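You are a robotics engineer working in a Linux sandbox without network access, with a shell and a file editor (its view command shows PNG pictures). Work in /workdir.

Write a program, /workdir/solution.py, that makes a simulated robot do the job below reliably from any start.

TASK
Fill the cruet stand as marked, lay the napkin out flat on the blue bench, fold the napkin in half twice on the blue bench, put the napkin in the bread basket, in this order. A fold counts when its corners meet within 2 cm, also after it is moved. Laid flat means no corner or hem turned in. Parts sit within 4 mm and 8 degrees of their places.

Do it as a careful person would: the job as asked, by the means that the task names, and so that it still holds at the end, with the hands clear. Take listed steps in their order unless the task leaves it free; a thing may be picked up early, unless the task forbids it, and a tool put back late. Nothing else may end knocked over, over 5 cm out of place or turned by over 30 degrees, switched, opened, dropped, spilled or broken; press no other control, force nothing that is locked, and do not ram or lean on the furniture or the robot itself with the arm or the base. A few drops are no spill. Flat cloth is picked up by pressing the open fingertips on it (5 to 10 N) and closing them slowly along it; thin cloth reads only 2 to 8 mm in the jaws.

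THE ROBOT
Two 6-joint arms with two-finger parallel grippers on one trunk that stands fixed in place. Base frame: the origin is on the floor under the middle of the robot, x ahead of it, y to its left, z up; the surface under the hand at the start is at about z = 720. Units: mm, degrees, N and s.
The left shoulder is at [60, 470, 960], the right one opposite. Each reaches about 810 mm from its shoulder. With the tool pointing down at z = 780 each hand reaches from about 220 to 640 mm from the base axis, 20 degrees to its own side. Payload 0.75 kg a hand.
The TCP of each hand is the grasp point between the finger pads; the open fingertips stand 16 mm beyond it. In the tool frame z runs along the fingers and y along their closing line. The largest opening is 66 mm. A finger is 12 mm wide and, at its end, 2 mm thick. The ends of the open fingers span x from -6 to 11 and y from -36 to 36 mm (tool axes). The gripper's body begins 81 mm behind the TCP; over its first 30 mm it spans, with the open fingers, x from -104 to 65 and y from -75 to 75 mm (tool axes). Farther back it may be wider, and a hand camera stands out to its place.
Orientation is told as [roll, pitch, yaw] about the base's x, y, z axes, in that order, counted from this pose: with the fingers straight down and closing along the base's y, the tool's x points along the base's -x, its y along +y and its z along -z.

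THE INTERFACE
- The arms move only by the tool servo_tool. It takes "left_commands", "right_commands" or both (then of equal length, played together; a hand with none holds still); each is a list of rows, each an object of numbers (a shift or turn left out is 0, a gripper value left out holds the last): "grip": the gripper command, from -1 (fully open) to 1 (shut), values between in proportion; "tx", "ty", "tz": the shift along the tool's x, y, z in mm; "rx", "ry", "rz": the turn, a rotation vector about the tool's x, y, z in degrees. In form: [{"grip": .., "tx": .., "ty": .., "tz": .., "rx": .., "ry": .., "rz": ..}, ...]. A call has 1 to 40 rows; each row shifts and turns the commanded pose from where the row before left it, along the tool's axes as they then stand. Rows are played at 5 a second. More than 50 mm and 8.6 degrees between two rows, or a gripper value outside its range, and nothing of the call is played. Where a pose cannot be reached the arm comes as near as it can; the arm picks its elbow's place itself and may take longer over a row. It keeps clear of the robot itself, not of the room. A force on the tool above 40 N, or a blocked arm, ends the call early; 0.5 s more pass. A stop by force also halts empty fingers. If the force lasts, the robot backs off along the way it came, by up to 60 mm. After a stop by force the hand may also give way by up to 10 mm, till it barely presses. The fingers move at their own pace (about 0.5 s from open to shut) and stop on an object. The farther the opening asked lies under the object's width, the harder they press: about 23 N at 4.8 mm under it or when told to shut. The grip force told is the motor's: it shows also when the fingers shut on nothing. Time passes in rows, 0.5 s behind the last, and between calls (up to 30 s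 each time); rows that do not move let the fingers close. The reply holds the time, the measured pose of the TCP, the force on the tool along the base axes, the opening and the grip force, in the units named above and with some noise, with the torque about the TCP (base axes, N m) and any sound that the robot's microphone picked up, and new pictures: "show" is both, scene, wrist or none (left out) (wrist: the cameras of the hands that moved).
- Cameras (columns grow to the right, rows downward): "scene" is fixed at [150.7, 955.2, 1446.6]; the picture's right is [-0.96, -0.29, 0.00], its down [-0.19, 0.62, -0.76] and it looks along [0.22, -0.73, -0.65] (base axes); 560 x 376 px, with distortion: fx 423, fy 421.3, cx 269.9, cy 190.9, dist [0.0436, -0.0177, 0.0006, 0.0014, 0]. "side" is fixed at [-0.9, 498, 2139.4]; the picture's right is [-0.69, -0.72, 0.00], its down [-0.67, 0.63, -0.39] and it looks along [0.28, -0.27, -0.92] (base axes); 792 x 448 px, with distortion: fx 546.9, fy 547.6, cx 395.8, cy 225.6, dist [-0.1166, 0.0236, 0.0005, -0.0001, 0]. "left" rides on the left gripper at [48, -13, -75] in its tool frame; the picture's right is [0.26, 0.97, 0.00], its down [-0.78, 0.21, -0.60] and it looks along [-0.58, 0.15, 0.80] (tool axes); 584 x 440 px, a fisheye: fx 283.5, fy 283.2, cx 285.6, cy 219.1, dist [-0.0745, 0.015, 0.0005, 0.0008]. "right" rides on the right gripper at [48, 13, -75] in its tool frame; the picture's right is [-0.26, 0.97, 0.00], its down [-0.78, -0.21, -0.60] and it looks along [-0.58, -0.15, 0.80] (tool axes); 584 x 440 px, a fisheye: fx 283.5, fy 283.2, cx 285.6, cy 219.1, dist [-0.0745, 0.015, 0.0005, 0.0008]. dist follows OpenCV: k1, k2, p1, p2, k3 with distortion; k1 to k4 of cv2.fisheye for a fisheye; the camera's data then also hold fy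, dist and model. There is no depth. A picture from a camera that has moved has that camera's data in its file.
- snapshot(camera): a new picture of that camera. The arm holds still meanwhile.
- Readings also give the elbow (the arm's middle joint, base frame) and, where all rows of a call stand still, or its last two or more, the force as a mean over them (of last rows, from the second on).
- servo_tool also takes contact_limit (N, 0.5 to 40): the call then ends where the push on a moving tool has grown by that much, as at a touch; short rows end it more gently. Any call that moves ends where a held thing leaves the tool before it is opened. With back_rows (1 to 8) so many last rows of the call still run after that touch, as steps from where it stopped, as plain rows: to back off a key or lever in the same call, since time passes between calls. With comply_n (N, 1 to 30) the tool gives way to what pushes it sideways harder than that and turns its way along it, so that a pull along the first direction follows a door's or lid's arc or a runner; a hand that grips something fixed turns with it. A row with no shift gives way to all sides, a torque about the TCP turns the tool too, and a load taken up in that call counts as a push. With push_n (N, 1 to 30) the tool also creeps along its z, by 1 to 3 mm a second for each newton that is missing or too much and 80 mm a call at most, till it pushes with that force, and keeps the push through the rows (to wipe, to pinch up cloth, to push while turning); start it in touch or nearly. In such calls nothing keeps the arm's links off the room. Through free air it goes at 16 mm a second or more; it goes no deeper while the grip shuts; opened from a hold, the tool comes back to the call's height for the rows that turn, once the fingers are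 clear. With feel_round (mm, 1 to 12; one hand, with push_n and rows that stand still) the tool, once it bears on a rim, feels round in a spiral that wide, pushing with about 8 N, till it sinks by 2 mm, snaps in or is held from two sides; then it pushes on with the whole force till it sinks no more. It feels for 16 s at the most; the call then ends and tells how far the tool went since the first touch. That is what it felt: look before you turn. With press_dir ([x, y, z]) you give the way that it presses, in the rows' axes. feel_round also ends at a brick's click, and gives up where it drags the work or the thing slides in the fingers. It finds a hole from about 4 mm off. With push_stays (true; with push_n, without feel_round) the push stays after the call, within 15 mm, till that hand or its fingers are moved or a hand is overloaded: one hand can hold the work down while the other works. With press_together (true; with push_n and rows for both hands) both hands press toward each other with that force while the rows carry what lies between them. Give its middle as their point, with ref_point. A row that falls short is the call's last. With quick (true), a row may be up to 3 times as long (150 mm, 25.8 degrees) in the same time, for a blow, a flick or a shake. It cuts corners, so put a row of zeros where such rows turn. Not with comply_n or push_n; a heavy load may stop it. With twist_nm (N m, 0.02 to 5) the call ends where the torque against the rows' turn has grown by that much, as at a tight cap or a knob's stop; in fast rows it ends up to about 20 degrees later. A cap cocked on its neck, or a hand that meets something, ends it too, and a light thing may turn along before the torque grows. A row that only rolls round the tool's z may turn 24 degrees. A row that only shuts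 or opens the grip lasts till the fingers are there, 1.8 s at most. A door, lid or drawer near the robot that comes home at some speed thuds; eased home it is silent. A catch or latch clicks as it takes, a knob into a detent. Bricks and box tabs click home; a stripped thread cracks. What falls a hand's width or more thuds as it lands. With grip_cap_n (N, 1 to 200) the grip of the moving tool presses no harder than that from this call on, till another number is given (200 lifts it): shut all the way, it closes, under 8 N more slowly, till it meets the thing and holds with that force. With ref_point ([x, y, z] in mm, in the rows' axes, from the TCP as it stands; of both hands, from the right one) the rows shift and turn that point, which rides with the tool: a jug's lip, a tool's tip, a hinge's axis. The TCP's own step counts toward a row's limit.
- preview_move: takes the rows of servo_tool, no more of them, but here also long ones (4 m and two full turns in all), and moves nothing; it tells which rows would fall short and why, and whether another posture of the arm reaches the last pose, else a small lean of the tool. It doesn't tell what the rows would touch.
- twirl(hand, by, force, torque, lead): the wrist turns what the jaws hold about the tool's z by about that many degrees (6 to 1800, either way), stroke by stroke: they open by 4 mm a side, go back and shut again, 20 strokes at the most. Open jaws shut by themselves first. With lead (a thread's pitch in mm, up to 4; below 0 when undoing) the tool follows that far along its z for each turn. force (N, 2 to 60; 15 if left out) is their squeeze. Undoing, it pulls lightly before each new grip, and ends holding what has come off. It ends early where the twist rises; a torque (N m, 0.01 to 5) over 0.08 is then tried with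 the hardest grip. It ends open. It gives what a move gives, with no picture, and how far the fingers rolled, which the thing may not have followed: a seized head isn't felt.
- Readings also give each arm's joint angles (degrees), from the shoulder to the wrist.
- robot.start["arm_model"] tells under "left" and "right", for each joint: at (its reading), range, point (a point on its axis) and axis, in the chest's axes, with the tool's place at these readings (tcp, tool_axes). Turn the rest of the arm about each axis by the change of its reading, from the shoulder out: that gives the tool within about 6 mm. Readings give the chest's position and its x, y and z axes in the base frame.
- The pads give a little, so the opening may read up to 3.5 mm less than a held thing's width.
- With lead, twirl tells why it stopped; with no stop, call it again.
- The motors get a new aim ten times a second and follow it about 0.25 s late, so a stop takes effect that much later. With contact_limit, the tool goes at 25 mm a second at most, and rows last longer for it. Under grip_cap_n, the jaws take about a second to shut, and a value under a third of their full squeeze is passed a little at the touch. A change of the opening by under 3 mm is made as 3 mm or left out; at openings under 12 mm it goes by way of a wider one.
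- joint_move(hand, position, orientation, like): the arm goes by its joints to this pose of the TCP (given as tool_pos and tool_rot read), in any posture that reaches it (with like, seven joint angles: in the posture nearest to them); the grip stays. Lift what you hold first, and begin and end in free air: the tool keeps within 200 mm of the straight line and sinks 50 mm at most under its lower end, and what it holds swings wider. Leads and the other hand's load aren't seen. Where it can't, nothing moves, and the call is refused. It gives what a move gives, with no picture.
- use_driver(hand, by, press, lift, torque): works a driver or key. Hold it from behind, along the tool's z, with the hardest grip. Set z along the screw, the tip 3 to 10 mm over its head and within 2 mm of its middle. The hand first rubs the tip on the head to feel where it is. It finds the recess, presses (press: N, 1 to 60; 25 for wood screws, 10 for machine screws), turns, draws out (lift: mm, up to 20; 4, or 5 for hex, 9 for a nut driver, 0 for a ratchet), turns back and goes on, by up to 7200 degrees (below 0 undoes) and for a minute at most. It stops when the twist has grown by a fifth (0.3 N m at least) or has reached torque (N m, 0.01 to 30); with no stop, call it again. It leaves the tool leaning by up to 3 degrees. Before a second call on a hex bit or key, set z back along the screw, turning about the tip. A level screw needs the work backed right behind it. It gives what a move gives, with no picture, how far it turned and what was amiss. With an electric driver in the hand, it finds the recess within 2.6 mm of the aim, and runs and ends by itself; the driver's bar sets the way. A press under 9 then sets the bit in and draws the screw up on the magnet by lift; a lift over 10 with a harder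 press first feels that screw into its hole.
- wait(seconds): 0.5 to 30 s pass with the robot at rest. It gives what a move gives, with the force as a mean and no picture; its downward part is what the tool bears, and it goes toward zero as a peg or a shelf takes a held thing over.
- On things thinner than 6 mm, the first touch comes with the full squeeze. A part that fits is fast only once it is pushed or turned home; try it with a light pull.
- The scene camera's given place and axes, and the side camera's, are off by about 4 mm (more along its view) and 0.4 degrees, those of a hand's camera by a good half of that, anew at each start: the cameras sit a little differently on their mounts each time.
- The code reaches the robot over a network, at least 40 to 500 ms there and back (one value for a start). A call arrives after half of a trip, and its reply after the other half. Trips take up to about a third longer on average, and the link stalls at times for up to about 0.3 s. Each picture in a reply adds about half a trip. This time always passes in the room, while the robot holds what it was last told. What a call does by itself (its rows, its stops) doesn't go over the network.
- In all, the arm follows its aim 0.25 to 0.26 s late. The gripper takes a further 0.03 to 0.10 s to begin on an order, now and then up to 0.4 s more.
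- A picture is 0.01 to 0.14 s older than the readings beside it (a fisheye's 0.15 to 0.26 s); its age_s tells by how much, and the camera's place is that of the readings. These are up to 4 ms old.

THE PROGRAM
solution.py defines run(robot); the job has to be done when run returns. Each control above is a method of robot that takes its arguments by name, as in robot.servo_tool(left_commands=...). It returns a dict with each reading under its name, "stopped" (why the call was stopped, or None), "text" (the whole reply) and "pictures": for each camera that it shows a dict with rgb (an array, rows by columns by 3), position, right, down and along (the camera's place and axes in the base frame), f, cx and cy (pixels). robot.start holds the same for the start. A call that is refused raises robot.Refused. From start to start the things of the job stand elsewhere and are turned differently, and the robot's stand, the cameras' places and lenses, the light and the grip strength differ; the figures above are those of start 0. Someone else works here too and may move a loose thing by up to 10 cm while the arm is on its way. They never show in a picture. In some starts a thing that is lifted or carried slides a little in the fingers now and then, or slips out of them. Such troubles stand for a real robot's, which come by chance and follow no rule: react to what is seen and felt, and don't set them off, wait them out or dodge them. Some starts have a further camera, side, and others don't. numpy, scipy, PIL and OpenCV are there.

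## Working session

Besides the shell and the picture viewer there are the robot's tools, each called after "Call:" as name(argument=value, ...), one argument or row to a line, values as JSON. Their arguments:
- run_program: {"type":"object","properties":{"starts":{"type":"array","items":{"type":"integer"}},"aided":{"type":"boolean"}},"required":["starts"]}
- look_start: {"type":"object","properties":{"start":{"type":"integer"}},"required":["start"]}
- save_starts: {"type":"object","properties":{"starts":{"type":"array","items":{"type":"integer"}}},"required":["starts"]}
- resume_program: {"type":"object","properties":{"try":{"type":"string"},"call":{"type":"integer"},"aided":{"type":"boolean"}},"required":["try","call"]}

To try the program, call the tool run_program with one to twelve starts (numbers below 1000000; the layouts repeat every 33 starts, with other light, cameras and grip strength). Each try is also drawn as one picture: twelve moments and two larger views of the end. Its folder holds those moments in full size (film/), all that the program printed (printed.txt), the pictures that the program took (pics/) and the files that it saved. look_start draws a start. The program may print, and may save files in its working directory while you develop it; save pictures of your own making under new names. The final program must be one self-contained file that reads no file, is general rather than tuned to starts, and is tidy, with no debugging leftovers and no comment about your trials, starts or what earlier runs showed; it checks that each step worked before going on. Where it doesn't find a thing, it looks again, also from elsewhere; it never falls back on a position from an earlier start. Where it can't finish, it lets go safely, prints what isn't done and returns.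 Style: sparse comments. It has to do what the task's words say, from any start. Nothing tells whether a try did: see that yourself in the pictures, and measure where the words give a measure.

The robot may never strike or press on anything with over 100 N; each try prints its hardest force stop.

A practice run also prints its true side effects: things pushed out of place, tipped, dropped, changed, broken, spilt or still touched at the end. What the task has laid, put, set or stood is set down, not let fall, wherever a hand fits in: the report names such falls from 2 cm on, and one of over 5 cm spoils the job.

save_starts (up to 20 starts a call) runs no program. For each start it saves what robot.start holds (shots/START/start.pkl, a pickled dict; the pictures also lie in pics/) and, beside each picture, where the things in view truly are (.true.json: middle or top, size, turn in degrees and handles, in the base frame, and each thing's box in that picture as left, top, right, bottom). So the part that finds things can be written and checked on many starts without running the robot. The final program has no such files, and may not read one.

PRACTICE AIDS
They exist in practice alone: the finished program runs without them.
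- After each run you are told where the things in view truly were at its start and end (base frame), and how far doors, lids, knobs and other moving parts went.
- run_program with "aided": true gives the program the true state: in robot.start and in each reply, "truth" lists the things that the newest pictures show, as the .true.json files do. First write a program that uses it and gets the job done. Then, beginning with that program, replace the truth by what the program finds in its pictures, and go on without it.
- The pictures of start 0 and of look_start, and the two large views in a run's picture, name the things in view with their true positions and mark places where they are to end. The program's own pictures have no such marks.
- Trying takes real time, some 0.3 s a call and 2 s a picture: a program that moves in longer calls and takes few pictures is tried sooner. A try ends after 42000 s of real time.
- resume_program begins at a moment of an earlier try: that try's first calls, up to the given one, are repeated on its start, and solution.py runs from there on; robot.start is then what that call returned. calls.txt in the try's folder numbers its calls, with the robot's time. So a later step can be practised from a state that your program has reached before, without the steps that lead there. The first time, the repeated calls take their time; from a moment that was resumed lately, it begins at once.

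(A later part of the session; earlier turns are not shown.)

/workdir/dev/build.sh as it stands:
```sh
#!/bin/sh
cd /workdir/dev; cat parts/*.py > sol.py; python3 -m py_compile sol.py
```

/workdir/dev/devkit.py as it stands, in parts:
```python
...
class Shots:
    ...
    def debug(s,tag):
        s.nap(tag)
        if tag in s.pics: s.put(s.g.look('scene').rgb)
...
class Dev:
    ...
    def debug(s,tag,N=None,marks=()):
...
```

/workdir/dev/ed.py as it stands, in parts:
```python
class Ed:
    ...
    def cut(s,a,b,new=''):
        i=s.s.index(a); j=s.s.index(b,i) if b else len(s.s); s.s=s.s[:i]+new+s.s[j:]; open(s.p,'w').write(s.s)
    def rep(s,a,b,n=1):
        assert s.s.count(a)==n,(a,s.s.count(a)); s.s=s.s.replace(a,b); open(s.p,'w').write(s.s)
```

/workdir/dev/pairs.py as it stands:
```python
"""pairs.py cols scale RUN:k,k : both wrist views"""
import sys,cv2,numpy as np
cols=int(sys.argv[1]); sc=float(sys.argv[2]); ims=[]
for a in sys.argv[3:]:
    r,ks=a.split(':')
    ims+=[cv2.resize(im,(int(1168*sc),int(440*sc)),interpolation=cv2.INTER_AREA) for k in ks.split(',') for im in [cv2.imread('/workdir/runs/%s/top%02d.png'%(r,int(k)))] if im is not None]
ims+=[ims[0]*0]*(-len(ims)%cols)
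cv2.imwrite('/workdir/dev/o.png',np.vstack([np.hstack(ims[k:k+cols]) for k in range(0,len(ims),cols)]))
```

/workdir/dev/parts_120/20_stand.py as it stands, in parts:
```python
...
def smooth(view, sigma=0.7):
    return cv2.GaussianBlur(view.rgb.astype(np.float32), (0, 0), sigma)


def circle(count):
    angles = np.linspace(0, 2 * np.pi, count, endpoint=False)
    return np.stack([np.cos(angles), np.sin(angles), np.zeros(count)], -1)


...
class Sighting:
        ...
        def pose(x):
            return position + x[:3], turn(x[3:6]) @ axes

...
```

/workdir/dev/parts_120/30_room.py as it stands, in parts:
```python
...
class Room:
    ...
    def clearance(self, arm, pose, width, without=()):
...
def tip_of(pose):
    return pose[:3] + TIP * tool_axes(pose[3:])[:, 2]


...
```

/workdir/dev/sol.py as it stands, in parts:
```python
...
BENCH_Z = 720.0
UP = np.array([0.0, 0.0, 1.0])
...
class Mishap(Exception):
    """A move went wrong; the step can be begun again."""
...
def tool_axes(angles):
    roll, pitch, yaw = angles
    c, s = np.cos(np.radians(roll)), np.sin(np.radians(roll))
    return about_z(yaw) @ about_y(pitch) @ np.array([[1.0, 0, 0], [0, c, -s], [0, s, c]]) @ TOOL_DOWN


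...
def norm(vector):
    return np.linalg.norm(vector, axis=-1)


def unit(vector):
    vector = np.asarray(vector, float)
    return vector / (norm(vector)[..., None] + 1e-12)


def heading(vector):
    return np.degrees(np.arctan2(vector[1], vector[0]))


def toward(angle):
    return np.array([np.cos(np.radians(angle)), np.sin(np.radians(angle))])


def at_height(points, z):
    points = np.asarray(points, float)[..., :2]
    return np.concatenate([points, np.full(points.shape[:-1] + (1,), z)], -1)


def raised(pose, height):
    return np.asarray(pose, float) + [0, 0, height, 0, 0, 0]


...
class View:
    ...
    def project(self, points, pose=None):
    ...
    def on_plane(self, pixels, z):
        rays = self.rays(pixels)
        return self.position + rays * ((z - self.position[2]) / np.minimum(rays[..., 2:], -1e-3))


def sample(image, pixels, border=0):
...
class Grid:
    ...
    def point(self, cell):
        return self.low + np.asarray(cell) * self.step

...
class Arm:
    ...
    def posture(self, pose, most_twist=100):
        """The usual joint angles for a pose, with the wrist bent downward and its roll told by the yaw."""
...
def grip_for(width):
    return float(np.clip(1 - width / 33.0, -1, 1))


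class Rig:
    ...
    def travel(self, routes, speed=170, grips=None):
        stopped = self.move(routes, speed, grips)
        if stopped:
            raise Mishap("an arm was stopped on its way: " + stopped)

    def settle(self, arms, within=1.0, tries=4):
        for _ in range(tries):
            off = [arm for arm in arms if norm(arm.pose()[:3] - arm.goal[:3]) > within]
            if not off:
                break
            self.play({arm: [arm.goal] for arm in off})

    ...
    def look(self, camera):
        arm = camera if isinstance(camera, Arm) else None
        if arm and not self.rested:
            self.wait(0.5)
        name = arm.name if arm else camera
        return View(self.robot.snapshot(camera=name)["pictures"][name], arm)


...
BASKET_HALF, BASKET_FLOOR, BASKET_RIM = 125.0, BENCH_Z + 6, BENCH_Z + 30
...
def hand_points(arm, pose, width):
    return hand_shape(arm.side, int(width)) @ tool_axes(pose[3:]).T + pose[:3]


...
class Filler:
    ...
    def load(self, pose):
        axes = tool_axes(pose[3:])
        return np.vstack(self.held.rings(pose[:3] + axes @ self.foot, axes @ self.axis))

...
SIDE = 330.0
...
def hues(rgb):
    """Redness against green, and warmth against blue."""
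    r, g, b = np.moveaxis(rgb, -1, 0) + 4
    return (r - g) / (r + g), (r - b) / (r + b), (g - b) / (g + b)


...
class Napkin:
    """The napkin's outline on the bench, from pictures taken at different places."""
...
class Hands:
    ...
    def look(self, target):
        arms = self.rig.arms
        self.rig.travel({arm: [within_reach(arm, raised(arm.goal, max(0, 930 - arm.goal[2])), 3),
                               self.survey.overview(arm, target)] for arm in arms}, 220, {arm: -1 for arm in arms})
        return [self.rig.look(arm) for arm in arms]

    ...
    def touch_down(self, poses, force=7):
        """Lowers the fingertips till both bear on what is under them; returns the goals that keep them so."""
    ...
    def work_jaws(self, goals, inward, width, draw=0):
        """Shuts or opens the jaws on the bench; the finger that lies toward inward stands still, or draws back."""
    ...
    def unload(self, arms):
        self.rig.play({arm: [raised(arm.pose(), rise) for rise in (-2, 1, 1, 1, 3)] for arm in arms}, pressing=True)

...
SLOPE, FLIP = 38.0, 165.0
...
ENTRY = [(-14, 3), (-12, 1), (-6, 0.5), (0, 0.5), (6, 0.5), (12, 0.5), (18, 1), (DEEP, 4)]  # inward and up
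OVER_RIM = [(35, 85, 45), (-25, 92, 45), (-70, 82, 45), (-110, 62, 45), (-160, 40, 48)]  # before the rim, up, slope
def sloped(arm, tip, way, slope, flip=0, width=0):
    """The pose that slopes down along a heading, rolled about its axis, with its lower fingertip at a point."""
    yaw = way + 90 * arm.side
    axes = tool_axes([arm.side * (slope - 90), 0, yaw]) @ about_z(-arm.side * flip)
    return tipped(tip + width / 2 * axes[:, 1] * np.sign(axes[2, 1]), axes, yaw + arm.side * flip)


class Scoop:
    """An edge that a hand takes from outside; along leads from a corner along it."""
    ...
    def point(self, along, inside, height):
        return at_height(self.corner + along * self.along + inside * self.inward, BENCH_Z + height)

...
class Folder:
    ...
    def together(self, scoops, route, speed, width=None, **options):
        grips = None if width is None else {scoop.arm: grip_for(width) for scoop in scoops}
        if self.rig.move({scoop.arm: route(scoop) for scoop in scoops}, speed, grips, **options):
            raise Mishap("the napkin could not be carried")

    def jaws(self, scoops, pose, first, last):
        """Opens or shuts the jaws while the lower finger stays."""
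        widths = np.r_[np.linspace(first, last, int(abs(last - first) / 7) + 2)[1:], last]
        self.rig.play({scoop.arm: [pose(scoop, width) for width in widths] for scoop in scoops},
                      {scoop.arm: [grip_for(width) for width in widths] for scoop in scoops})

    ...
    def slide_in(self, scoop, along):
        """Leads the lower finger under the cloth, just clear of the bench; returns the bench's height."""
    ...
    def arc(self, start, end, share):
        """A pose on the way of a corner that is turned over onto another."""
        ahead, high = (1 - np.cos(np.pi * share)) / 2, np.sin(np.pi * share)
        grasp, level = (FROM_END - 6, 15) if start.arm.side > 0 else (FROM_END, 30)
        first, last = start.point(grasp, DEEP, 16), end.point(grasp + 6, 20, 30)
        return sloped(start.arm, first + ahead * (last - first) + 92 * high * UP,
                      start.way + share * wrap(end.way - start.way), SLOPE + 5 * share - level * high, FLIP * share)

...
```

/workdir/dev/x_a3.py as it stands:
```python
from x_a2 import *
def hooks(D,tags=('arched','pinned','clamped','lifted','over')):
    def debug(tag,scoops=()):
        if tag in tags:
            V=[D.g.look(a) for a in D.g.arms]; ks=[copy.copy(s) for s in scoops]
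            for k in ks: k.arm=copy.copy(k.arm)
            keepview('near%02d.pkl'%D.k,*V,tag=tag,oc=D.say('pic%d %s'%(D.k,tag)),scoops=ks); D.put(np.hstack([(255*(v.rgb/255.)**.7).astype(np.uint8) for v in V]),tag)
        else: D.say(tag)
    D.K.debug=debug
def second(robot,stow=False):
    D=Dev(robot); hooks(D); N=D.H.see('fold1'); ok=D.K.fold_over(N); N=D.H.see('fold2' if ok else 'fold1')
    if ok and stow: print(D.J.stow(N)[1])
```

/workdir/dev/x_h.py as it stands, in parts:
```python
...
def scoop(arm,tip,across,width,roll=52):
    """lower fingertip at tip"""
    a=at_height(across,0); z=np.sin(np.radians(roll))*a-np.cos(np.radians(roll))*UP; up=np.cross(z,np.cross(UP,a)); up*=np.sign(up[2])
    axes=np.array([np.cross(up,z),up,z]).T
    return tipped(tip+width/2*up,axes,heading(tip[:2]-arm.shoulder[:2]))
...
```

```bash
cd /workdir/dev; grep -n "def blind" -A22 parts/20_stand.py; grep -n "def smooth" -A5 parts/20_stand.py; cat h5.py; cat > h6.py <<'E'
import sys; from devkit import *
ims=[]
for a in sys.argv[1:]:
    r,ks=a.split(':')
    for k in ks.split(','):
        d=pickle.load(open('/workdir/runs/%s/near%02d.pkl'%(r,int(k)),'rb')); v=d['views'][-1]
        s=([s for s in d.get('scoops',()) if s.arm.side<0] or pickle.load(open('/workdir/runs/126_start34/near01.pkl','rb'))['scoops'])[0]
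        al=np.arange(-25,95,.25); ins=np.arange(50,-30,-.25)
        P=s.point(0,0,1)+al[None,:,None]*np.r_[s.along,0]+ins[:,None,None]*np.r_[s.inward,0]
        rgb=sample(smooth(v,.8),v.project(P)); im=(255*(rgb/255.)**.7).astype(np.uint8); w=hues(rgb)[1]
        for p in d['oc']:
            q=v.on_plane(v.project(p),721)[:2]-s.corner; cv2.circle(im,(int((q@s.along+25)*4),int((50-q@s.inward)*4)),4,(0,255,0),1)
        for x in range(0,91,10):
            for y in (0,20): cv2.circle(im,((x+25)*4,(50-y)*4),1,(255,255,0),-1)
        ims.append(np.vstack([im,cv2.applyColorMap(np.clip(128+w*400,0,255).astype(np.uint8),cv2.COLORMAP_JET)[...,::-1]]))
cv2.imwrite('o.png',np.hstack(ims)[...,::-1])
E
python3 h6.py 124_start34:1 125_start34:1 126_start34:1
```

```text
17:def blind(view, margin=6):
18-    """Where a picture shows the hand's own fingers, or nothing."""
19-    mask = np.zeros(view.rgb.shape[:2], np.uint8)
20-    if view.arm:
21-        position, axes = view.tool
22-        for sign in (1, -1):
23-            sections = finger_outline(view.width, sign)
24-            for a, b in zip(sections, sections[1:]):
25-                steps = np.linspace(a, b, 4)
26-                for k in range(3):
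27-                    paint_hull(mask, view, steps[k:k + 2].reshape(-1, 3) @ axes.T + position)
28-        mask[norm(np.stack(np.indices(mask.shape)[::-1], -1) - view.middle) > view.focal[0]] = 1
29-        mask[int(view.middle[1] + 0.62 * view.focal[1]):] = 1
30-        mask = cv2.dilate(mask, disc(margin))
31-    mask[:2] = mask[-2:] = mask[:, :2] = mask[:, -2:] = 1
32-    return mask
33-
34-
35-def edge_normals(view, points, tangents, outward, pose=None):
36-    pixels = view.project(points, pose)
37-    along = view.project(points + 0.5 * tangents, pose) - pixels
38-    normals = unit(along[..., ::-1] * [1, -1])
39-    side = np.sum(normals * (view.project(points + 0.5 * outward, pose) - pixels), -1)
54:def smooth(view, sigma=0.7):
55-    return cv2.GaussianBlur(view.rgb.astype(np.float32), (0, 0), sigma)
56-
57-
58-def circle(count):
59-    angles = np.linspace(0, 2 * np.pi, count, endpoint=False)
from devkit import *
d=pickle.load(open(glob.glob('/workdir/runs/121_start34/ck_*fold1.3.pkl')[0],'rb')); L,R=d['arms']; room=d['room']; e=pickle.load(open('/workdir/runs/121_start34/look03.pkl','rb')); N=Napkin(e['views'],e['room'])
fl,nl,nr,fr=N.upright; a=Scoop(R,nr,fr-nr,N.middle,5,28); b=Scoop(R,fr,nr-fr,N.middle,5,28); print(R.side)
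for s in np.linspace(.25,1,10):
    p=Folder.arc(None,a,b,s); print(R.posture(p,170),room.clearance(R,p,0).round(),(hand_points(R,p,0)[:,2].min()-720).round())
```

View /workdir/dev/o.png

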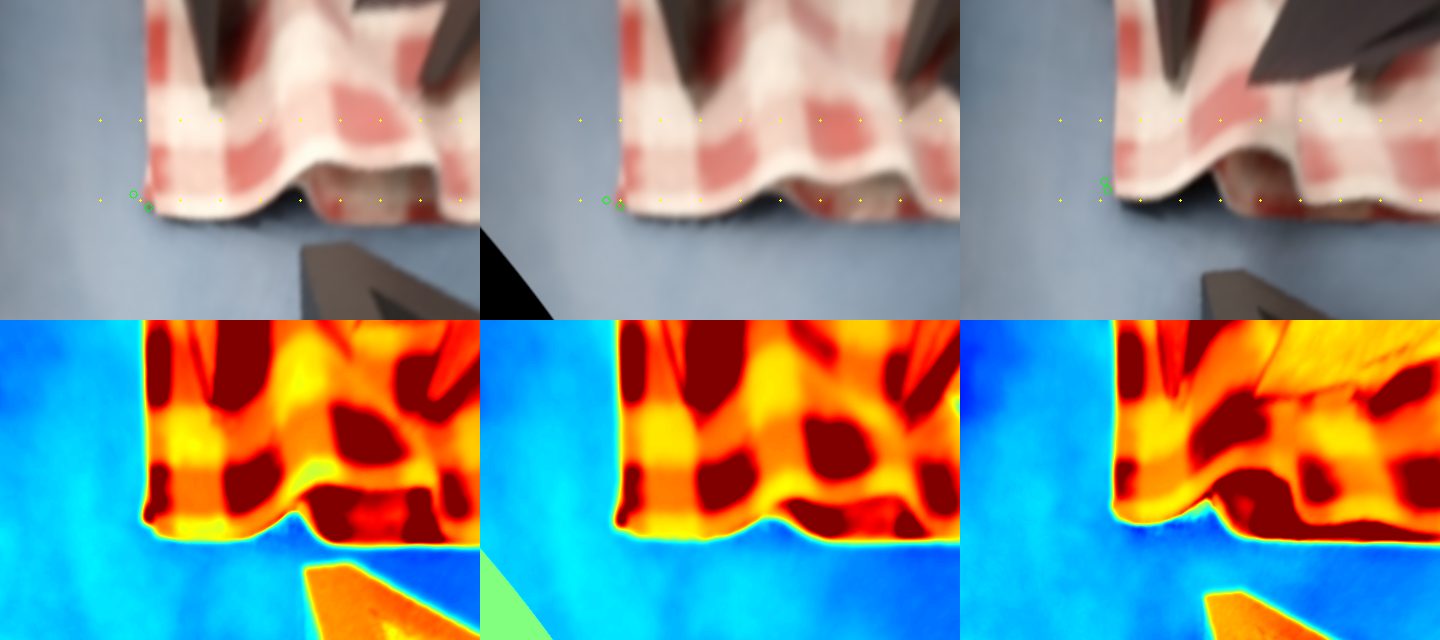

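```bash
cd /workdir/dev; grep -n "def tip_of" -B8 -A12 parts/30_room.py; sed -n 1,16p parts/20_stand.py; cat > h7.py <<'E'
from devkit import *
s=pickle.load(open('/workdir/runs/126_start34/near01.pkl','rb'))['scoops'][0]
for r,k in (('124',1),('124',2),('126',1),('126',2)):
    v=pickle.load(open('/workdir/runs/%s_start34/near%02d.pkl'%(r,k),'rb'))['views'][-1]; p=v.arm.pose(v.joints); ax=tool_axes(p[3:])
    t=tip_of(p)-v.width/2*ax[:,1]*np.sign(ax[2,1]); f=lambda t:np.r_[(t[:2]-s.corner)@s.along,(t[:2]-s.corner)@s.inward,t[2]-720]
    print(r,k,f(t),f(v.position),v.width)
d=pickle.load(open(glob.glob('/workdir/runs/121_start34/ck_*fold1.3.pkl')[0],'rb')); L,R=d['arms']; room=d['room']; e=pickle.load(open('/workdir/runs/121_start34/look03.pkl','rb')); N=Napkin(e['views'],e['room'])
fl,nl,nr,fr=N.upright; print(N.upright)
for skew in (18,5):
  a=Scoop(L,nl,fl-nl,N.middle,skew,40); b=Scoop(L,fl,nl-fl,N.middle,skew,40); print(L.posture(a.pose(42,-16,0,40),170),L.posture(b.pose(40,19,22,0,FLIP,43),170))
  for sh in (.3,.5,.7):
    p=Folder.arc(None,a,b,sh); print(' ',L.posture(p,170),room.clearance(L,p,0).round())
E
python3 h7.py; cat x_g.py
```

```text
138-
139-
140-def between_hands(arms, poses, width):
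141-    clouds = [(hand_points(arm, pose, width), link_points(arm, pose)) for arm, pose in zip(arms, poses)]
142-    return min(cKDTree(a).query(b)[0].min() - 30 * (i + j) - 4
143-               for (i, a), (j, b) in itertools.product(enumerate(clouds[0]), enumerate(clouds[1])))
144-
145-
146:def tip_of(pose):
147-    return pose[:3] + TIP * tool_axes(pose[3:])[:, 2]
148-
149-
150-def tipped(tip, axes, yaw):
151-    """The pose with the fingertips at a point, its yaw near the given one."""
152-    angles = tool_angles(axes)
153-    angles[2] = yaw + wrap(angles[2] - yaw)
154-    return np.r_[tip - TIP * axes[:, 2], angles]
155-
156-
157-def leaned(arm, pose, spare=14):
158-    """The pose, leaning outward about the fingertips as far as the reach asks."""


# ---------------------------------------------------------------- seeing: edges and masks

def finger_outline(width, sign):
    """Cross-sections of one finger in the tool frame."""
    levels = [(16, -2, 10, 2), (0, -3, 12, 8), (-25, -9, 18, 15), (-50, -15, 27, 22), (-72, -28, 25, 24)]
    return [np.array([[x, sign * (width / 2 + y), z] for x in (x0, x1) for y in (-1, thick)], float)
            for z, x0, x1, thick in levels]


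def paint_hull(mask, view, points):
    pixels = np.clip(view.project(points), -2000, 2000)
    cv2.fillConvexPoly(mask, cv2.convexHull(np.round(pixels).astype(np.int32)), 1)


124 1 [ 52.1 -23.2  18.6] [ 11.6 -83.1  95.8] 27.7
124 2 [56.6 24.7  4. ] [ 15.2 -35.4  80.3] 27.7
126 1 [ 44.6 -16.4  -0.2] [  2.9 -75.8  76.4] 27.4
126 2 [48.  25.   8.8] [  6.6 -42.9  74.3] 1.7
[[574.6  90.9]
 [238.4  62.4]
 [255.2 -92.9]
 [588.3 -64.5]]
(array([ 43.2,  40.5, 118.3,  99.3,  46.8, -58.5]), np.float64(29.476403309068473)) (array([ 32.2,  52. ,  81.8,  77.1,  28. , 155.7]), np.float64(15.960345027536103))
  (array([ 40.4,  34. , 116.8, 107.2,  50.7,  -4.5]), np.float64(35.98554415362179)) 32.0
  (array([ 34.5,  35.2, 108.7, 103.9,  49.4,  36.2]), np.float64(34.84562356085647)) 36.0
  (array([31. , 40.7, 96.5, 96.5, 42.9, 80.7]), np.float64(29.255388332586733)) 51.0
(array([ 47. ,  38.7, 124.6, 121.9,  43.5, -67.6]), np.float64(31.301289688076736)) (array([ 29.3,  55.8,  73.4,  64.9,  40.7, 157.6]), np.float64(14.236829634021262))
  (array([ 42.3,  32.8, 119.9, 116.3,  48.4,  -8.6]), np.float64(36.404533648866646)) 43.0
  (array([ 34.5,  35.2, 108.7, 103.9,  49.4,  36.2]), np.float64(34.84562361474758)) 36.0
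  (array([29.6, 42.5, 92.7, 89.1, 47.3, 84.3]), np.float64(27.531486924143422)) 51.0
from x_f import *
def wave(view,start,way,inward,reach=(14,73),z=721):
    t=np.arange(*reach,1.); P=at_height(start+t[:,None,None]*way+np.arange(-10,30,2.)[:,None]*inward,z); px=view.project(P)
    rgb=sample(smooth(view,.5),px); red,warm,_=hues(rgb); ok=(warm>0)&(rgb[...,0]>60)&(sample(blind(view),px,1)==0)
    tt=np.broadcast_to(t[:,None],ok.shape)[ok]; A=np.c_[np.cos(2*np.pi*tt/CHECK),np.sin(2*np.pi*tt/CHECK),np.eye(ok.shape[1])[np.nonzero(ok)[1]]]
    c=np.linalg.lstsq(A,red[ok],rcond=None)[0]; return c[1]+1j*c[0],ok.mean()
def sides(view):
    p,R=view.tool; tip=(p+16*R[:,2])[:2]; way=unit(R[:2,1])*np.sign(R[0,1]); inward=toward(heading(way)+90); inward*=-np.sign(tip[1]*inward[1])
    (a,na),(b,nb)=wave(view,tip,way,inward),wave(view,tip,-way,inward); mm=lambda w:round(float(np.angle(w)/2/np.pi*CHECK),1)
    return 'far %5.1f near %5.1f asym %5.1f (%.2f %.2f)'%(mm(a),mm(-b),mm(-a/b),na,nb)
def trial(robot,beyonds=((0,0),(8,8),(-4,-4),(4,4)),force=7,width=66,finish=True):
    D=Dev(robot); g,S,H=D.g,D.S,D.H; N=H.see(); first=D.true()
    for k,bs in enumerate(beyonds):
        if k: N=H.see()
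        flat=D.true(); c=flat.mean(0); ids={(sx,sy):np.argmax((flat-c)[:,:2]@[sx,sy]) for sx in(1,-1) for sy in (1,-1)}
        points=N.midline(HEM,14); w=toward(heading(points[0]-points[1])-90); points+=np.array(bs)[:,None]*w
        holds,route=H.plan_fold(points,width,H.first_places()); poses={h.arm:h.pose(h.point) for h in holds}; still={a:np.zeros(2) for a in g.arms}
        def tell(tag):
            V=[g.look(a) for a in g.arms]; keepview('near%02d.pkl'%D.k,*V,tag=tag); D.put(np.hstack([v.rgb for v in V]),tag); print(bs,tag,' | '.join(map(sides,V)),[a.width for a in g.arms])
        H.approach(poses,width); g.settle(g.arms,1.5,3); goals=H.touch_down(poses,force); tell('down')
        H.work_jaws(goals,still,0); tell('shut'); P=D.true()
        print('   gathers',[(round((flat[ids[1,s]]-P[ids[1,s]])[:2]@w),round((P[ids[-1,s]]-flat[ids[-1,s]])[:2]@w)) for s in (1,-1)])
        if k<len(beyonds)-1 or not finish: H.work_jaws(goals,still,66); H.lift_off(g.arms)
    if finish:
        H.unload(poses); H.pinch=lambda *a:None; D.says=('start','laid'); H.fold(holds,route); H.see('fold1'); report(D,first)
if __name__=='__main__':
    for k in (1,2):
        for v in pickle.load(open('/workdir/runs/121_start34/near%02d.pkl'%k,'rb'))['views']: print(k,sides(v))
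```

```bash
cd /workdir/dev; cat > h8.py <<'E'
from devkit import *
for r in sorted(glob.glob('/workdir/runs/1[02][02]_start*')+glob.glob('/workdir/runs/09[03]_start*')):
    out=[]
    for f in sorted(glob.glob(r+'/scoop*.pkl')):
        tag,v,s=pickle.load(open(f,'rb'))
        if tag!='tunnel' or s.arm.side>0: continue
        w=lambda ins:hues(sample(smooth(v,.8),v.project([s.point(a,i,1) for a in range(15,90,2) for i in ins])))[1]
        out.append('%s | %s'%(np.percentile(w(range(-16,-10)),[50,95]).round(2).tolist(),np.percentile(w(range(30,60,2)),[3,15]).round(2).tolist()))
    if out: print(r[-11:],out[0])
E
python3 h8.py
```

```text
120_start34 [-0.11, -0.09] | [0.0, 0.01]
120_start36 [-0.22, -0.2] | [0.01, 0.05]
120_start37 [-0.18, -0.16] | [-0.0, 0.0]
120_start40 [-0.15, -0.09] | [0.03, 0.04]
120_start43 [-0.17, -0.14] | [0.01, 0.02]
120_start45 [-0.16, -0.12] | [0.02, 0.03]
```

```bash
cd /workdir/dev; cat ed.py; cat > e1.py <<'E'
from ed import Ed
e=Ed('75')
e.cut('SLOPE, FLIP =','ENTRY =','''SLOPE, FLIP = 38.0, 165.0
DEEP = 24.0
ARCH, GATHER = 62.0, 14.0
FINGER = 4.0  # how far the fingertips' middle lies from the tool's axis
''')
e.cut('class Scoop:','class Folder:','''def cloth_at(view, points):
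    """Which points show cloth, in a patch that holds some bench too."""
    rgb = sample(smooth(view, 0.8), view.project(points))
    warm = hues(rgb)[1]
    bench = np.percentile(warm, 10)
    white = np.percentile(np.r_[warm[warm > bench + 0.09], 0.1], 15)
    cloth = rgb[..., 0] - rgb[..., 2] > (bench + white) / 2 * (rgb[..., 0] + rgb[..., 2]) + 6
    return ndimage.binary_opening(cloth, np.ones((3, 3)))


class Scoop:
    """An edge that a hand takes from outside; places count from a corner along it, inward and up."""

    def __init__(self, arm, corner, along, middle, gape=40):
        self.arm, self.corner, self.along, self.gape = arm, corner, unit(along), gape
        across = toward(heading(along) + 90)
        self.inward = across * np.sign(across @ (middle - corner))
        self.axes = np.array([[*self.along, 0], [*self.inward, 0], UP])
        self.grasp = 40.0

    def point(self, *place):
        return at_height(self.corner, BENCH_Z) + np.stack(np.broadcast_arrays(*place), -1) @ self.axes

    def place(self, point):
        return (point - self.point(0, 0, 0)) @ self.axes.T

    def pose(self, inside, height, width=0, flip=0, slope=SLOPE, ahead=0):
        return sloped(self.arm, self.point(self.grasp + ahead, inside, height), heading(self.inward), slope, flip, width)

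    def fingertip(self):
        pose = self.arm.pose()
        closing = tool_axes(pose[3:])[:, 1]
        return self.place(tip_of(pose) - self.arm.width / 2 * closing * np.sign(closing[2]))

    def edge(self, view):
        """The cloth's lower edge, taken to rise upright from where it lies on the bench."""
        points = self.point(np.arange(-20, 100.0)[:, None], np.arange(-15, 24, 0.5), 1)
        cloth = cloth_at(view, points)
        if cloth.any(1).sum() < 50:
            raise Mishap("the napkin's hem was not found")
        seen, eye = self.place(points[np.arange(len(points)), cloth.argmax(1)][cloth.any(1)]), self.place(view.position)
        seen = seen[np.argmin(seen[:10, 1] + 0.5 * seen[:10, 0]):]
        return eye + (seen - eye) * (np.percentile(seen[:, 1], 20) - eye[1]) / (seen - eye)[:, 1:2]


def mouth(edge):
    """Where a finger finds the most room under an edge, and that room."""
    places = np.arange(edge[0, 0] + 14, edge[0, 0] + 60)
    heights = np.interp(places[:, None] + np.arange(-5, 6), edge[:, 0], edge[:, 2])
    best = np.argmax(heights.min(1) + 0.5 * heights.mean(1))
    return places[best], heights[best].min()


''')
e.cut('    def feel_bench','    def turn_stack','''    def slide_in(self, scoop, veer=0):
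        """Feels for the bench beside the cloth and leads the lower finger in just clear of it; returns its height."""
        self.together([scoop], lambda s: [s.pose(-18, 5, s.gape)], 100, scoop.gape)
        self.rig.settle([scoop.arm], 1.5, 3)
        self.together([scoop], lambda s: [s.pose(-18, -4, s.gape)], 20, pressing=True)
        floor, aim = scoop.fingertip()[2], scoop.grasp
        for inside, height in ENTRY:
            scoop.grasp = aim + veer * np.clip((inside - 6) / (DEEP - 6), 0, 1)
            self.together([scoop], lambda s: [s.pose(inside, floor + height, s.gape)], 40, pressing=True)
            print((scoop.fingertip() - [scoop.grasp, inside, floor]).round(1).tolist(), end=" ")
        return floor

    def clamp(self, scoop, height=16):
        self.debug("under", [scoop])
        self.together([scoop], lambda s: [s.pose(DEEP, height, s.gape)], 50)
        self.rig.settle([scoop.arm], 2, 2)
        self.jaws([scoop], lambda s, width: s.pose(DEEP, height, width), scoop.gape, 0)
        print("clamp", scoop.arm.width)
        self.debug("clamped", [scoop])
        return scoop.arm.width > 0.6

    def take_hems(self, scoop):
        """Clamps the strip's open corner, while the other hand holds the hems up in an arch."""
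        rig, hands, arm, other = self.rig, self.hands, scoop.arm, self.rig.other(scoop.arm)
        over = lambda *place: sloped(other, scoop.point(ARCH / 2 + 17, *place), heading(-scoop.inward), 52, -90)
        rig.travel({arm: [scoop.pose(*place, 0, -45, 46) for place in ((-70, 200), (-24, 65))],
                    other: [over(100, 180), over(45, 50)]}, 220, {arm: grip_for(scoop.gape), other: grip_for(ARCH)})
        rig.travel({arm: [scoop.pose(-26, 20, scoop.gape)], other: [over(28, 14)]}, 90)
        rig.settle([other], 1.5, 3)
        hands.touch_down({other: over(28, 6)}, 10)
        rig.travel({arm: [scoop.pose(-26, 6, scoop.gape)]}, 90)
        for gather in (GATHER, GATHER + 7, GATHER + 14):
            hands.work_jaws({other: other.goal}, {other: 1.6 * scoop.along}, ARCH - gather)
            self.debug("arched", [scoop])
            edge = scoop.edge(rig.look(arm))
            place, room = mouth(edge)
            print("mouth", edge[0], place, room)
            if room > 3:
                break
        scoop.corner, scoop.grasp = scoop.point(*edge[0])[:2], place - edge[0, 0] + FINGER
        beside = scoop.place(tip_of(other.pose()))[0] - other.width / 2 + 11 + FINGER
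        print("grasp", scoop.grasp, beside)
        self.clamp(scoop, self.slide_in(scoop, max(0, beside - scoop.grasp)) + 6)
        hands.unload([other])
        rig.travel({other: [raised(other.goal, 20), over(60, 80)]}, 120)

    def take_crease(self, scoop):
        """Clamps the crease as near to its end as a finger gets under it."""
        for scoop.grasp in (50, 75, 95):
            self.together([scoop], lambda s: [s.pose(-16, 80, 0, -45, 46), s.pose(-18, 20, s.gape)], 150, scoop.gape)
            self.slide_in(scoop)
            if self.clamp(scoop):
                break

    def give_back(self, scoops):
        """Lays lifted edges down where they were."""
        self.together(scoops, lambda s: [s.pose(DEEP, 22, ahead=4), s.pose(DEEP, 9, ahead=-4)], 60)
        self.jaws(scoops, lambda s, width: s.pose(DEEP, 9, width, ahead=-4), 0, 28)
        self.together(scoops, lambda s: [s.pose(-14, 9, 28, ahead=-4), s.pose(-25, 70, 28)], 60)

    def let_go(self, scoop, height):
        """Lays a corner down that has been turned over, and draws the finger out from under it."""
        over = lambda inside, height, width: scoop.pose(inside, height, width, FLIP, SLOPE + 5)
        self.together([scoop], lambda s: [over(DEEP, height, 0)], 60)
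        self.rig.settle([scoop.arm], 1.5, 3)
        self.debug("laid", [scoop])
        self.jaws([scoop], lambda s, width: over(DEEP, height, width), 0, 30)
        self.together([scoop], lambda s: [over(-14, height, 30), over(-25, 70, 30)], 60)

    def withdraw(self, scoops, flip=0):
        self.together(scoops, lambda s: [s.pose(-40, 200, 16, flip * share, ahead=150 - 80 * share - s.grasp)
                                         for share in np.linspace(1, 0, 5)], 200)

    def left_behind(self, scoop):
        """How much cloth still lies under a lifted corner."""
        view, points = self.rig.look(scoop.arm), scoop.point(np.arange(4, 31, 2)[:, None], np.arange(10, 37, 2), 2)
        return np.mean(hues(sample(smooth(view, 1), view.project(points)))[1] > 0)

    def arc(self, start, end, share):
        """A pose on the way of a corner that is turned over onto another."""
        ahead, high = (1 - np.cos(np.pi * share)) / 2, np.sin(np.pi * share)
        first, last = start.point(start.grasp, DEEP, 16), end.point(end.grasp + 22, DEEP, 34)
        return sloped(start.arm, first + ahead * (last - first) + 0.7 * (SIDE / 2 - start.grasp) * high * UP,
                      heading(start.inward), SLOPE + 5 * share - 30 * high, FLIP * share)

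    def fold_over(self, napkin):
        """Turns the near end of the strip over onto its far end; tells whether it got hold of both layers."""
        rig = self.rig
        far_left, near_left, near_right, far_right = napkin.upright
        sides = (rig.left, near_left, far_left, 40), (rig.right, near_right, far_right, 28)
        ends = {Scoop(arm, near, far - near, napkin.middle, gape): Scoop(arm, far, near - far, napkin.middle)
                for arm, near, far, gape in sides}
        creased, open_ = ends
        self.take_hems(open_)
        self.take_crease(creased)
        self.together(ends, lambda s: [s.pose(DEEP, 68, ahead=25)], 70)
        under = self.left_behind(open_)
        print("under", under)
        self.debug("lifted", ends)
        if under > 0.03 or min(arm.width for arm in rig.arms) < 0.6:
            self.give_back(ends)
            self.withdraw(ends)
            return False
        for start, end in ends.items():
            end.grasp = start.grasp
        self.together(ends, lambda s: [self.arc(s, ends[s], share) for share in np.linspace(0.25, 1, 10)], 110)
        rig.settle(rig.arms, 2, 2)
        self.debug("over", ends.values())
        for end in ends.values():
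            edge = end.edge(rig.look(end.arm))
            print("far", edge[0], edge[-1])
            end.corner = end.point(*np.clip(edge[0], -15, 15))[:2]
        self.together(ends.values(), lambda s: [s.pose(DEEP, 26, 0, FLIP, SLOPE + 5)], 60)
        self.let_go(ends[creased], 22)
        self.let_go(ends[open_], 12)
        self.withdraw(list(ends.values()), FLIP)
        return True

''')
e.cut('        crease, middle = Scoop','    def see_stowed','''        crease = Scoop(arm, near, far - near, napkin.middle)
        rim = Scoop(arm, basket[:2] + BASKET_HALF * toward(basket[2] + 90), toward(basket[2]), napkin.middle)
        crease.grasp, rim.grasp = norm(far - near) / 2, 0
        self.together([crease], lambda s: [s.pose(-16, height, s.gape) for height in (200, 20)], 160, crease.gape)
        self.slide_in(crease)
        if not self.clamp(crease) or arm.width < 1.7:
            self.give_back([crease])
            return False
        route = [crease.pose(DEEP, 45)] + [rim.pose(*step[:2], slope=step[2]) for step in OVER_RIM]
        self.together([rim], lambda s: route + [s.pose(-186, 24, slope=58)], 70)
        self.debug("laid")  # dev
        self.jaws([rim], lambda s, width: s.pose(-186, 22, width, slope=62), 0, 18)
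        self.together([rim], lambda s: [s.pose(*at, 18, slope=72) for at in ((-200, 28), (-210, 45), (-210, 100))], 50)
        return True

''')
E
python3 e1.py; ./build.sh; cat > h7.py <<'E'
from devkit import *
s0=pickle.load(open('/workdir/runs/126_start34/near01.pkl','rb'))['scoops'][0]
s=Scoop(s0.arm,s0.corner,s0.along,s0.corner+s0.inward)
for r,k in (('124',1),('125',1),('126',1)):
    v=pickle.load(open('/workdir/runs/%s_start34/near%02d.pkl'%(r,k),'rb'))['views'][-1]; e=s.edge(v); print(e[0],mouth(e),e[::4,2].round())
d=pickle.load(open(glob.glob('/workdir/runs/121_start34/ck_*fold1.3.pkl')[0],'rb')); L,R=d['arms']; room=d['room']; e=pickle.load(open('/workdir/runs/121_start34/look03.pkl','rb')); N=Napkin(e['views'],e['room'])
fl,nl,nr,fr=N.upright
for A,n,f,gr in ((L,nl,fl,50),(L,nl,fl,95),(R,nr,fr,34)):
  a=Scoop(A,n,f-n,N.middle,40); b=Scoop(A,f,n-f,N.middle); a.grasp=b.grasp=gr; print(A.posture(a.pose(-16,0,40),170),A.posture(b.pose(24,12,0,FLIP,43),170),room.clearance(A,a.pose(-16,10,40),40))
  print([(round(A.posture(p,170)[1]),round(room.clearance(A,p,0)),round(hand_points(A,p,0)[:,2].min()-720)) for sh in np.linspace(.25,1,10) for p in [Folder.arc(None,a,b,sh)]])
  for r,k in (('124',6),('125',5)):
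    q=pickle.load(open('/workdir/runs/%s_start34/near%02d.pkl'%(r,k),'rb')); print(q['tag'],b.edge(q['views'][A.side<0])[0],b.place(q['oc'][2:]).round().tolist())
E
python3 h7.py
```

```text
class Ed:
    def __init__(s,name):
        import glob; s.p=glob.glob('/workdir/dev/parts/%s*.py'%name)[0]; s.s=open(s.p).read()
    def cut(s,a,b,new=''):
        i=s.s.index(a); j=s.s.index(b,i) if b else len(s.s); s.s=s.s[:i]+new+s.s[j:]; open(s.p,'w').write(s.s)
    def rep(s,a,b,n=1):
        assert s.s.count(a)==n,(a,s.s.count(a)); s.s=s.s.replace(a,b); open(s.p,'w').write(s.s)
[14.8 -7.9  5.7] (np.float64(42.83418133886138), np.float64(7.108344320236061)) [ 6.  5.  5.  5.  5.  5.  7.  9. 13. -7. -9. -9. -9. -9.  3.  3.  3.  3.  3.  3.  3.  3.]
[10.3 -5.   3.6] (np.float64(46.291695076711555), np.float64(5.1687814387391455)) [4. 2. 2. 2. 2. 2. 2. 3. 5. 8. 7. 5. 2. 1. 0. 0. 0. 1. 1. 1. 1. 1. 1.]
[15.1 -5.5  6.5] (np.float64(31.051535867935492), np.float64(7.481793923881999)) [ 6.  6.  6.  7. 10. 12.  8.  4.  2.  2.  2.  2.  2.  2.  1.  1.  1.  1.  1.  0.  0.]
(array([ 47.7,  38.5, 125.5, 129.2,  42.7, -69.9]), np.float64(30.66121469721878)) (array([ 29.4,  58. ,  70.8,  63.3,  44.3, 155.7]), np.float64(11.960094205804353)) 20.837618380288177
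[(29, 16, 16), (28, 2, 7), (27, 0, 4), (26, -2, 8), (25, 3, 11), (24, 13, 13), (22, 21, 21), (21, 34, 34), (19, 40, 40), (18, 36, 31)]
over [ 11.  -15.   33.3] [[7.0, 154.0, 5.0], [8.0, 158.0, 6.0]]Traceback (most recent call last):
  File "/workdir/dev/h7.py", line 12, in <module>
    q=pickle.load(open('/workdir/runs/%s_start34/near%02d.pkl'%(r,k),'rb')); print(q['tag'],b.edge(q['views'][A.side<0])[0],b.place(q['oc'][2:]).round().tolist())
                                                                                            ~~~~~~^^^^^^^^^^^^^^^^^^^^^^
  File "/workdir/dev/sol.py", line 2577, in edge
    raise Mishap("the napkin's hem was not found")
sol.Mishap: the napkin's hem was not found
```

```bash
cd /workdir/dev; python3 - <<'E'
from ed import Ed
e=Ed('75')
e.rep('''        return sloped(start.arm, first + ahead * (last - first) + 0.7 * (SIDE / 2 - start.grasp) * high * UP,
                      heading(start.inward), SLOPE + 5 * share - 30 * high, FLIP * share)''','''        tip = first + ahead * (last - first) + 0.7 * (SIDE / 2 - start.grasp) * high * UP
        slope = SLOPE + 5 * share - min(30, 47 - start.grasp / 2) * high
        return sloped(start.arm, tip, heading(start.inward), slope, FLIP * share)''')
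E
./build.sh; grep pic ../runs/125_start34/printed.txt | cut -c1-150; python3 pairs.py 1 1 124_start34:6 125_start34:5,6
```

```text
 737 pic0 fold1 [[253, -88, 1], [258, -92, 3], [588, -58, 7], [587, -62, 7]] 0.48 top 24 gaps [6, 4]
 750 pic1 arched [[262, -93, 1], [266, -96, 3], [584, -59, 6], [584, -63, 7]] 0.47 top 24 gaps [5, 4]
 770 pic2 pinned [[275, -89, 8], [271, -91, 18], [582, -62, 6], [581, -66, 7]] 0.46 top 28 gaps [10, 4]
 776 pic3 clamped [[255, -82, 14], [266, -95, 26], [582, -62, 6], [581, -66, 7]] 0.47 top 26 gaps [20, 4]
 799 pic4 clamped [[254, -83, 13], [264, -96, 25], [582, -62, 6], [582, -66, 7]] 0.46 top 25 gaps [19, 4]
 803 pic5 lifted [[286, -81, 77], [296, -92, 90], [583, -62, 6], [583, -65, 6]] 0.43 top 90 gaps [19, 2]
 819 pic6 over [[577, -51, 45], [560, -67, 53], [585, -61, 5], [585, -64, 6]] 0.24 top 53 gaps [24, 42, 54, 41, 53, 3]
 850 pic7 fold2 [[582, -75, 7], [579, -80, 1], [586, -62, 3], [587, -64, 2]] 0.25 top 27 gaps [8, 14, 19, 13, 17, 2]
```

View /workdir/dev/o.png

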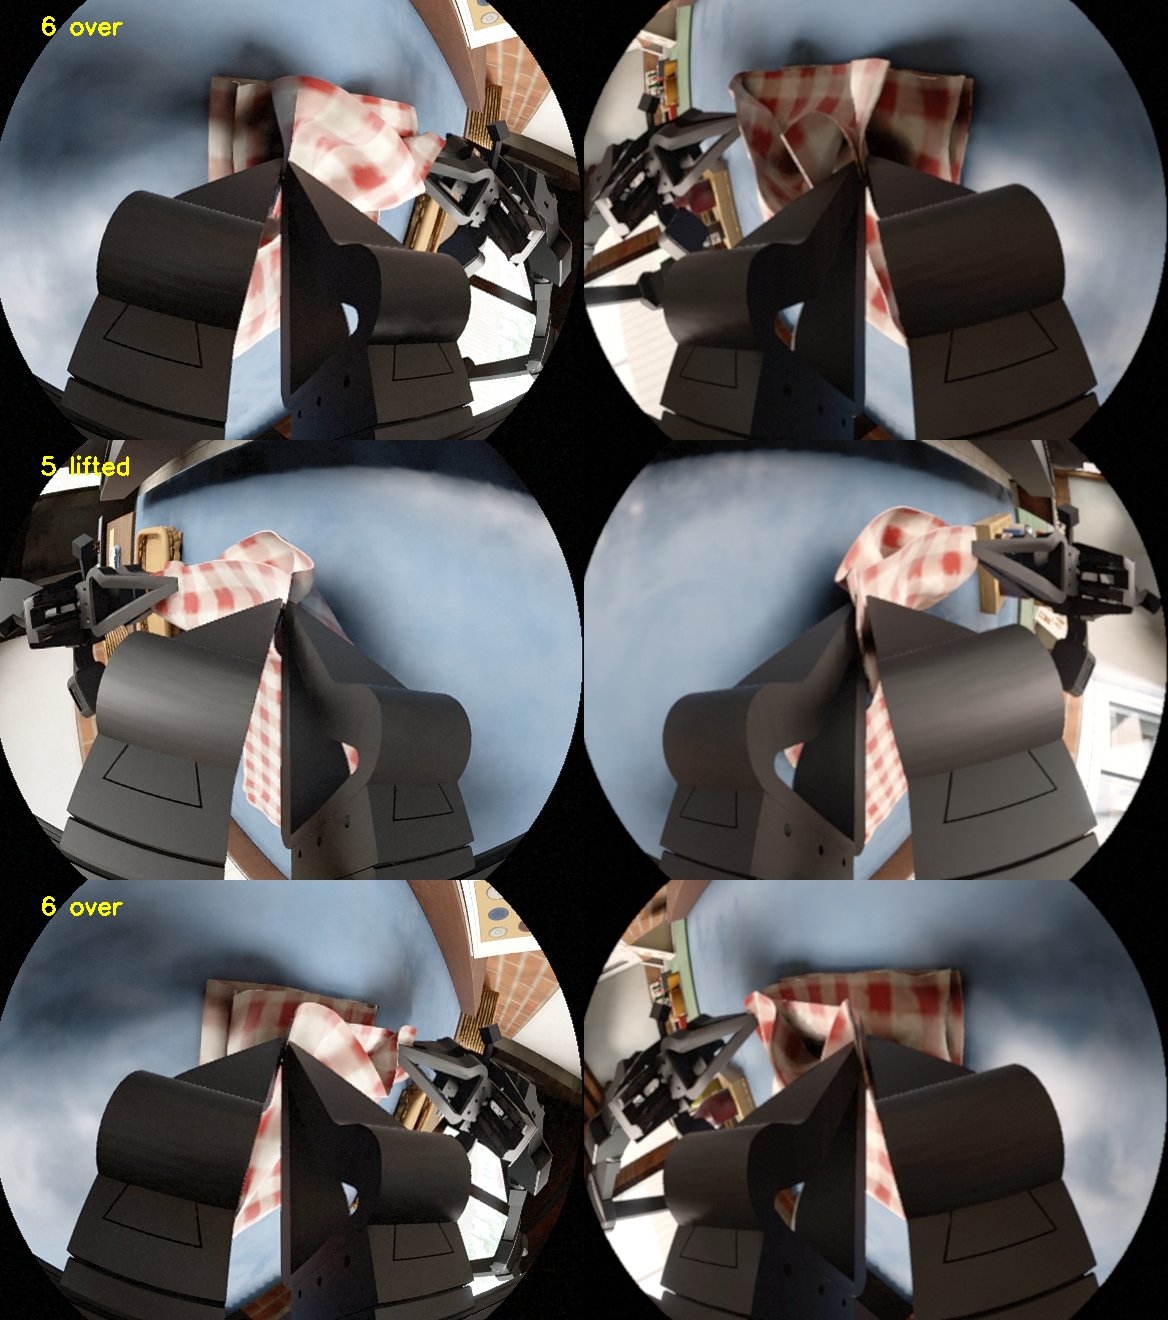

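```bash
cd /workdir/dev; python3 - <<'E'
from ed import Ed
e=Ed('75')
e.rep('''    def edge(self, view):''','''    def find_corner(self, view):
        steps = np.arange(36, -20, -0.5)
        score = (cloth_at(view, self.point(steps[:, None], steps, 3)) - 0.5).cumsum(0).cumsum(1)
        along, inside = np.unravel_index(score.argmax(), score.shape)
        print("corner", steps[along], steps[inside])
        self.corner = self.point(min(steps[along], 20), min(steps[inside], 20), 0)[:2]

    def edge(self, view):''')
e.rep('''            edge = end.edge(rig.look(end.arm))
            print("far", edge[0], edge[-1])
            end.corner = end.point(*np.clip(edge[0], -15, 15))[:2]
''','''            end.find_corner(rig.look(end.arm))
''')
e.rep("end.grasp = start.grasp\n","end.grasp = start.grasp + 3\n")
E
./build.sh; sed -i "s/('125',5)/('125',6)/; s/print(q\['tag'\],b.edge(q\['views'\]\[A.side<0\])\[0\],/c=copy.copy(b); c.find_corner(q['views'][A.side<0]); print(/" h7.py; python3 h7.py | tail -n +4; sed -i "s/tags=('arched','pinned','clamped','lifted','over')/tags=('arched','under','clamped','lifted','over','laid')/" x_a3.py; cat ../solution.py
```

```text
(array([ 47.7,  38.5, 125.5, 129.2,  42.7, -69.9]), np.float64(30.66121469721878)) (array([ 29.4,  58. ,  70.8,  63.3,  44.3, 155.7]), np.float64(11.960094205804353)) 20.837618380288177
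[(33, 29, 29), (33, 17, 24), (32, 6, 23), (31, 7, 27), (29, 18, 29), (27, 30, 30), (25, 35, 35), (22, 44, 44), (20, 44, 44), (18, 36, 31)]
corner 6.5 3.5
[[7.0, 154.0, 5.0], [8.0, 158.0, 6.0]]
corner 5.5 2.0
[[2.0, 152.0, 5.0], [3.0, 155.0, 6.0]]
(array([ 41.8,  40.3, 119. , 117.7,  41.5, -62.3]), np.float64(29.456487023250304)) (array([ 32.4,  52.5,  83.5,  72.4,  39.8, 146.5]), np.float64(17.52671831356514)) 20.837618380288177
[(23, 47, 47), (23, 43, 48), (23, 35, 50), (24, 34, 55), (25, 38, 57), (26, 40, 55), (26, 40, 55), (27, 48, 53), (25, 48, 42), (23, 36, 31)]
corner 6.5 3.5
[[7.0, 154.0, 5.0], [8.0, 158.0, 6.0]]
corner 5.5 2.0
[[2.0, 152.0, 5.0], [3.0, 155.0, 6.0]]
(array([ 41.8,  38.6, 124.9, 110. ,  43.7, -69.3]), np.float64(31.406016334282242)) (array([ 29.4,  69.6,  46. ,  51.4,  56.3, 161.2]), np.float64(0.4261029496793185)) 20.837618380288177
[(30, 17, 24), (29, 16, 17), (27, 15, 15), (25, 19, 19), (22, 19, 22), (19, 16, 23), (16, 18, 29), (14, 32, 40), (11, 43, 43), (8, 36, 31)]
corner 6.5 -3.0
[[7.0, 2.0, 5.0], [8.0, -2.0, 6.0]]
corner 3.0 -1.5
[[3.0, 4.0, 5.0], [3.0, 1.0, 6.0]]
import sys; sys.path.insert(0,'/workdir/dev')
from x_a3 import *
def run(robot): second(robot)
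```

Call:
resume_program(
  try="121_start34",
  call=519,
  aided=true,
)

```text
start 34: the program ran to its end; ended at 858 s after 107 calls; force stops 0; side effects: none; picture: runs/127_start34/film.png
truly, at the start (base frame, mm): cruet stand middle [269.0, 304.0, 798.0], turned -81.0 degrees; oil flask middle [443.0, 280.0, 783.0], turned -5.0 degrees; vinegar flask middle [529.0, 405.0, 783.0], turned 166.0 degrees; salt shaker middle [552.0, 35.0, 752.0], turned 97.0 degrees; pepper shaker middle [425.0, 163.0, 752.0], turned -55.0 degrees; toothpick pot middle [415.0, 430.0, 753.0], turned -29.0 degrees; napkin middle [404.0, -35.0, 739.0], its own corners [[337.0, -41.0, 721.0], [445.0, -125.0, 722.0], [393.0, 58.0, 746.0], [335.0, 75.0, 721.0]], 20% lying open; blue bench top [440.0, -40.0, 720.0], turned -90.0 degrees; bread basket top [355.0, -360.0, 726.0], turned -90.0 degrees; bread basket middle [355.0, -360.0, 735.0], turned -90.0 degrees
truly, at the end (base frame, mm): cruet stand middle [323.0, 342.0, 798.0], turned -81.0 degrees; oil flask middle [343.0, 389.0, 791.0], turned -12.0 degrees; vinegar flask middle [357.0, 303.0, 791.0], turned -98.0 degrees; salt shaker middle [278.0, 391.0, 760.0], turned 81.0 degrees; pepper shaker middle [296.0, 280.0, 760.0], turned -26.0 degrees; toothpick pot middle [288.0, 336.0, 761.0], turned 32.0 degrees; napkin middle [492.0, 3.0, 727.0], its own corners [[532.0, -66.0, 752.0], [584.0, -54.0, 729.0], [586.0, -56.0, 724.0], [587.0, -58.0, 723.0]], 24% lying open; blue bench top [440.0, -40.0, 720.0], turned -90.0 degrees; bread basket top [383.0, -370.0, 726.0], turned -89.0 degrees; bread basket middle [383.0, -370.0, 735.0], turned -89.0 degrees
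 737 pic0 fold1 [[253, -88, 1], [258, -92, 3], [588, -58, 7], [587, -62, 7]] 0.48 top 24 gaps [6, 4]
   seen 0.481 [334. 156. 338. 156.]  [4. 3. 2. 7.] [6. 4.] [15, 14, 21, 17] [157. 157.]
 755 pic1 arched [[263, -93, 1], [267, -96, 3], [582, -60, 6], [582, -64, 7]] 0.46 top 24 gaps [5, 4]
mouth [14.3 -6.5  3.6] 45.25300353698003 5.759614667739558
grasp 35.0 29.22738713090734
[-0.6, -0.0, 2.8] [1.6, 0.0, 2.2] [1.3, 0.2, 0.8] [1.5, 0.8, 1.7] [0.8, -0.2, 1.2] [0.7, 0.5, 1.6] [0.9, 0.3, 1.6] [1.0, 0.5, 3.8]  768 pic2 under [[265, -85, 13], [268, -74, 27], [582, -60, 6], [582, -64, 7]] 0.45 top 28 gaps [18, 4]
clamp 2.0
 773 pic3 clamped [[270, -92, 5], [270, -91, 15], [583, -60, 6], [582, -64, 7]] 0.45 top 25 gaps [10, 4]
[-2.3, -0.9, 1.5] [-0.7, -0.3, 1.8] [-1.8, -0.4, 0.3] [-1.5, -0.0, 0.5] [-0.2, -2.8, -0.0] [1.4, -4.1, 0.1] [-1.5, 0.1, 1.6] [-2.9, -1.5, 0.9]  793 pic4 under [[271, -94, 1], [268, -91, 12], [582, -60, 6], [582, -64, 7]] 0.45 top 26 gaps [11, 4]
clamp 1.7
 800 pic5 clamped [[271, -94, 1], [268, -91, 12], [583, -60, 6], [582, -64, 7]] 0.45 top 26 gaps [11, 4]
under 0.0
 805 pic6 lifted [[296, -87, 57], [295, -86, 78], [582, -60, 6], [582, -64, 7]] 0.41 top 80 gaps [21, 4]
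 821 pic7 over [[532, -51, 61], [556, -48, 48], [584, -60, 6], [583, -64, 6]] 0.25 top 61 gaps [27, 76, 51, 76, 52, 4]
corner 7.0 1.0
corner 4.0 -0.5
 828 pic8 laid [[555, -48, 51], [576, -46, 37], [589, -59, 5], [589, -62, 6]] 0.24 top 51 gaps [25, 58, 36, 58, 37, 3]
 836 pic9 laid [[556, -47, 38], [575, -48, 24], [589, -60, 5], [590, -62, 4]] 0.24 top 43 gaps [23, 48, 26, 50, 28, 2]
 855 pic10 fold2 [[535, -70, 32], [587, -58, 9], [589, -60, 4], [590, -62, 3]] 0.24 top 41 gaps [58, 61, 5, 62, 7, 2]
   seen 0.242 [168. 151. 164. 167.]  [4. 1. 0. 6.] [4. 5.] [13, 15, 19, 17]
```

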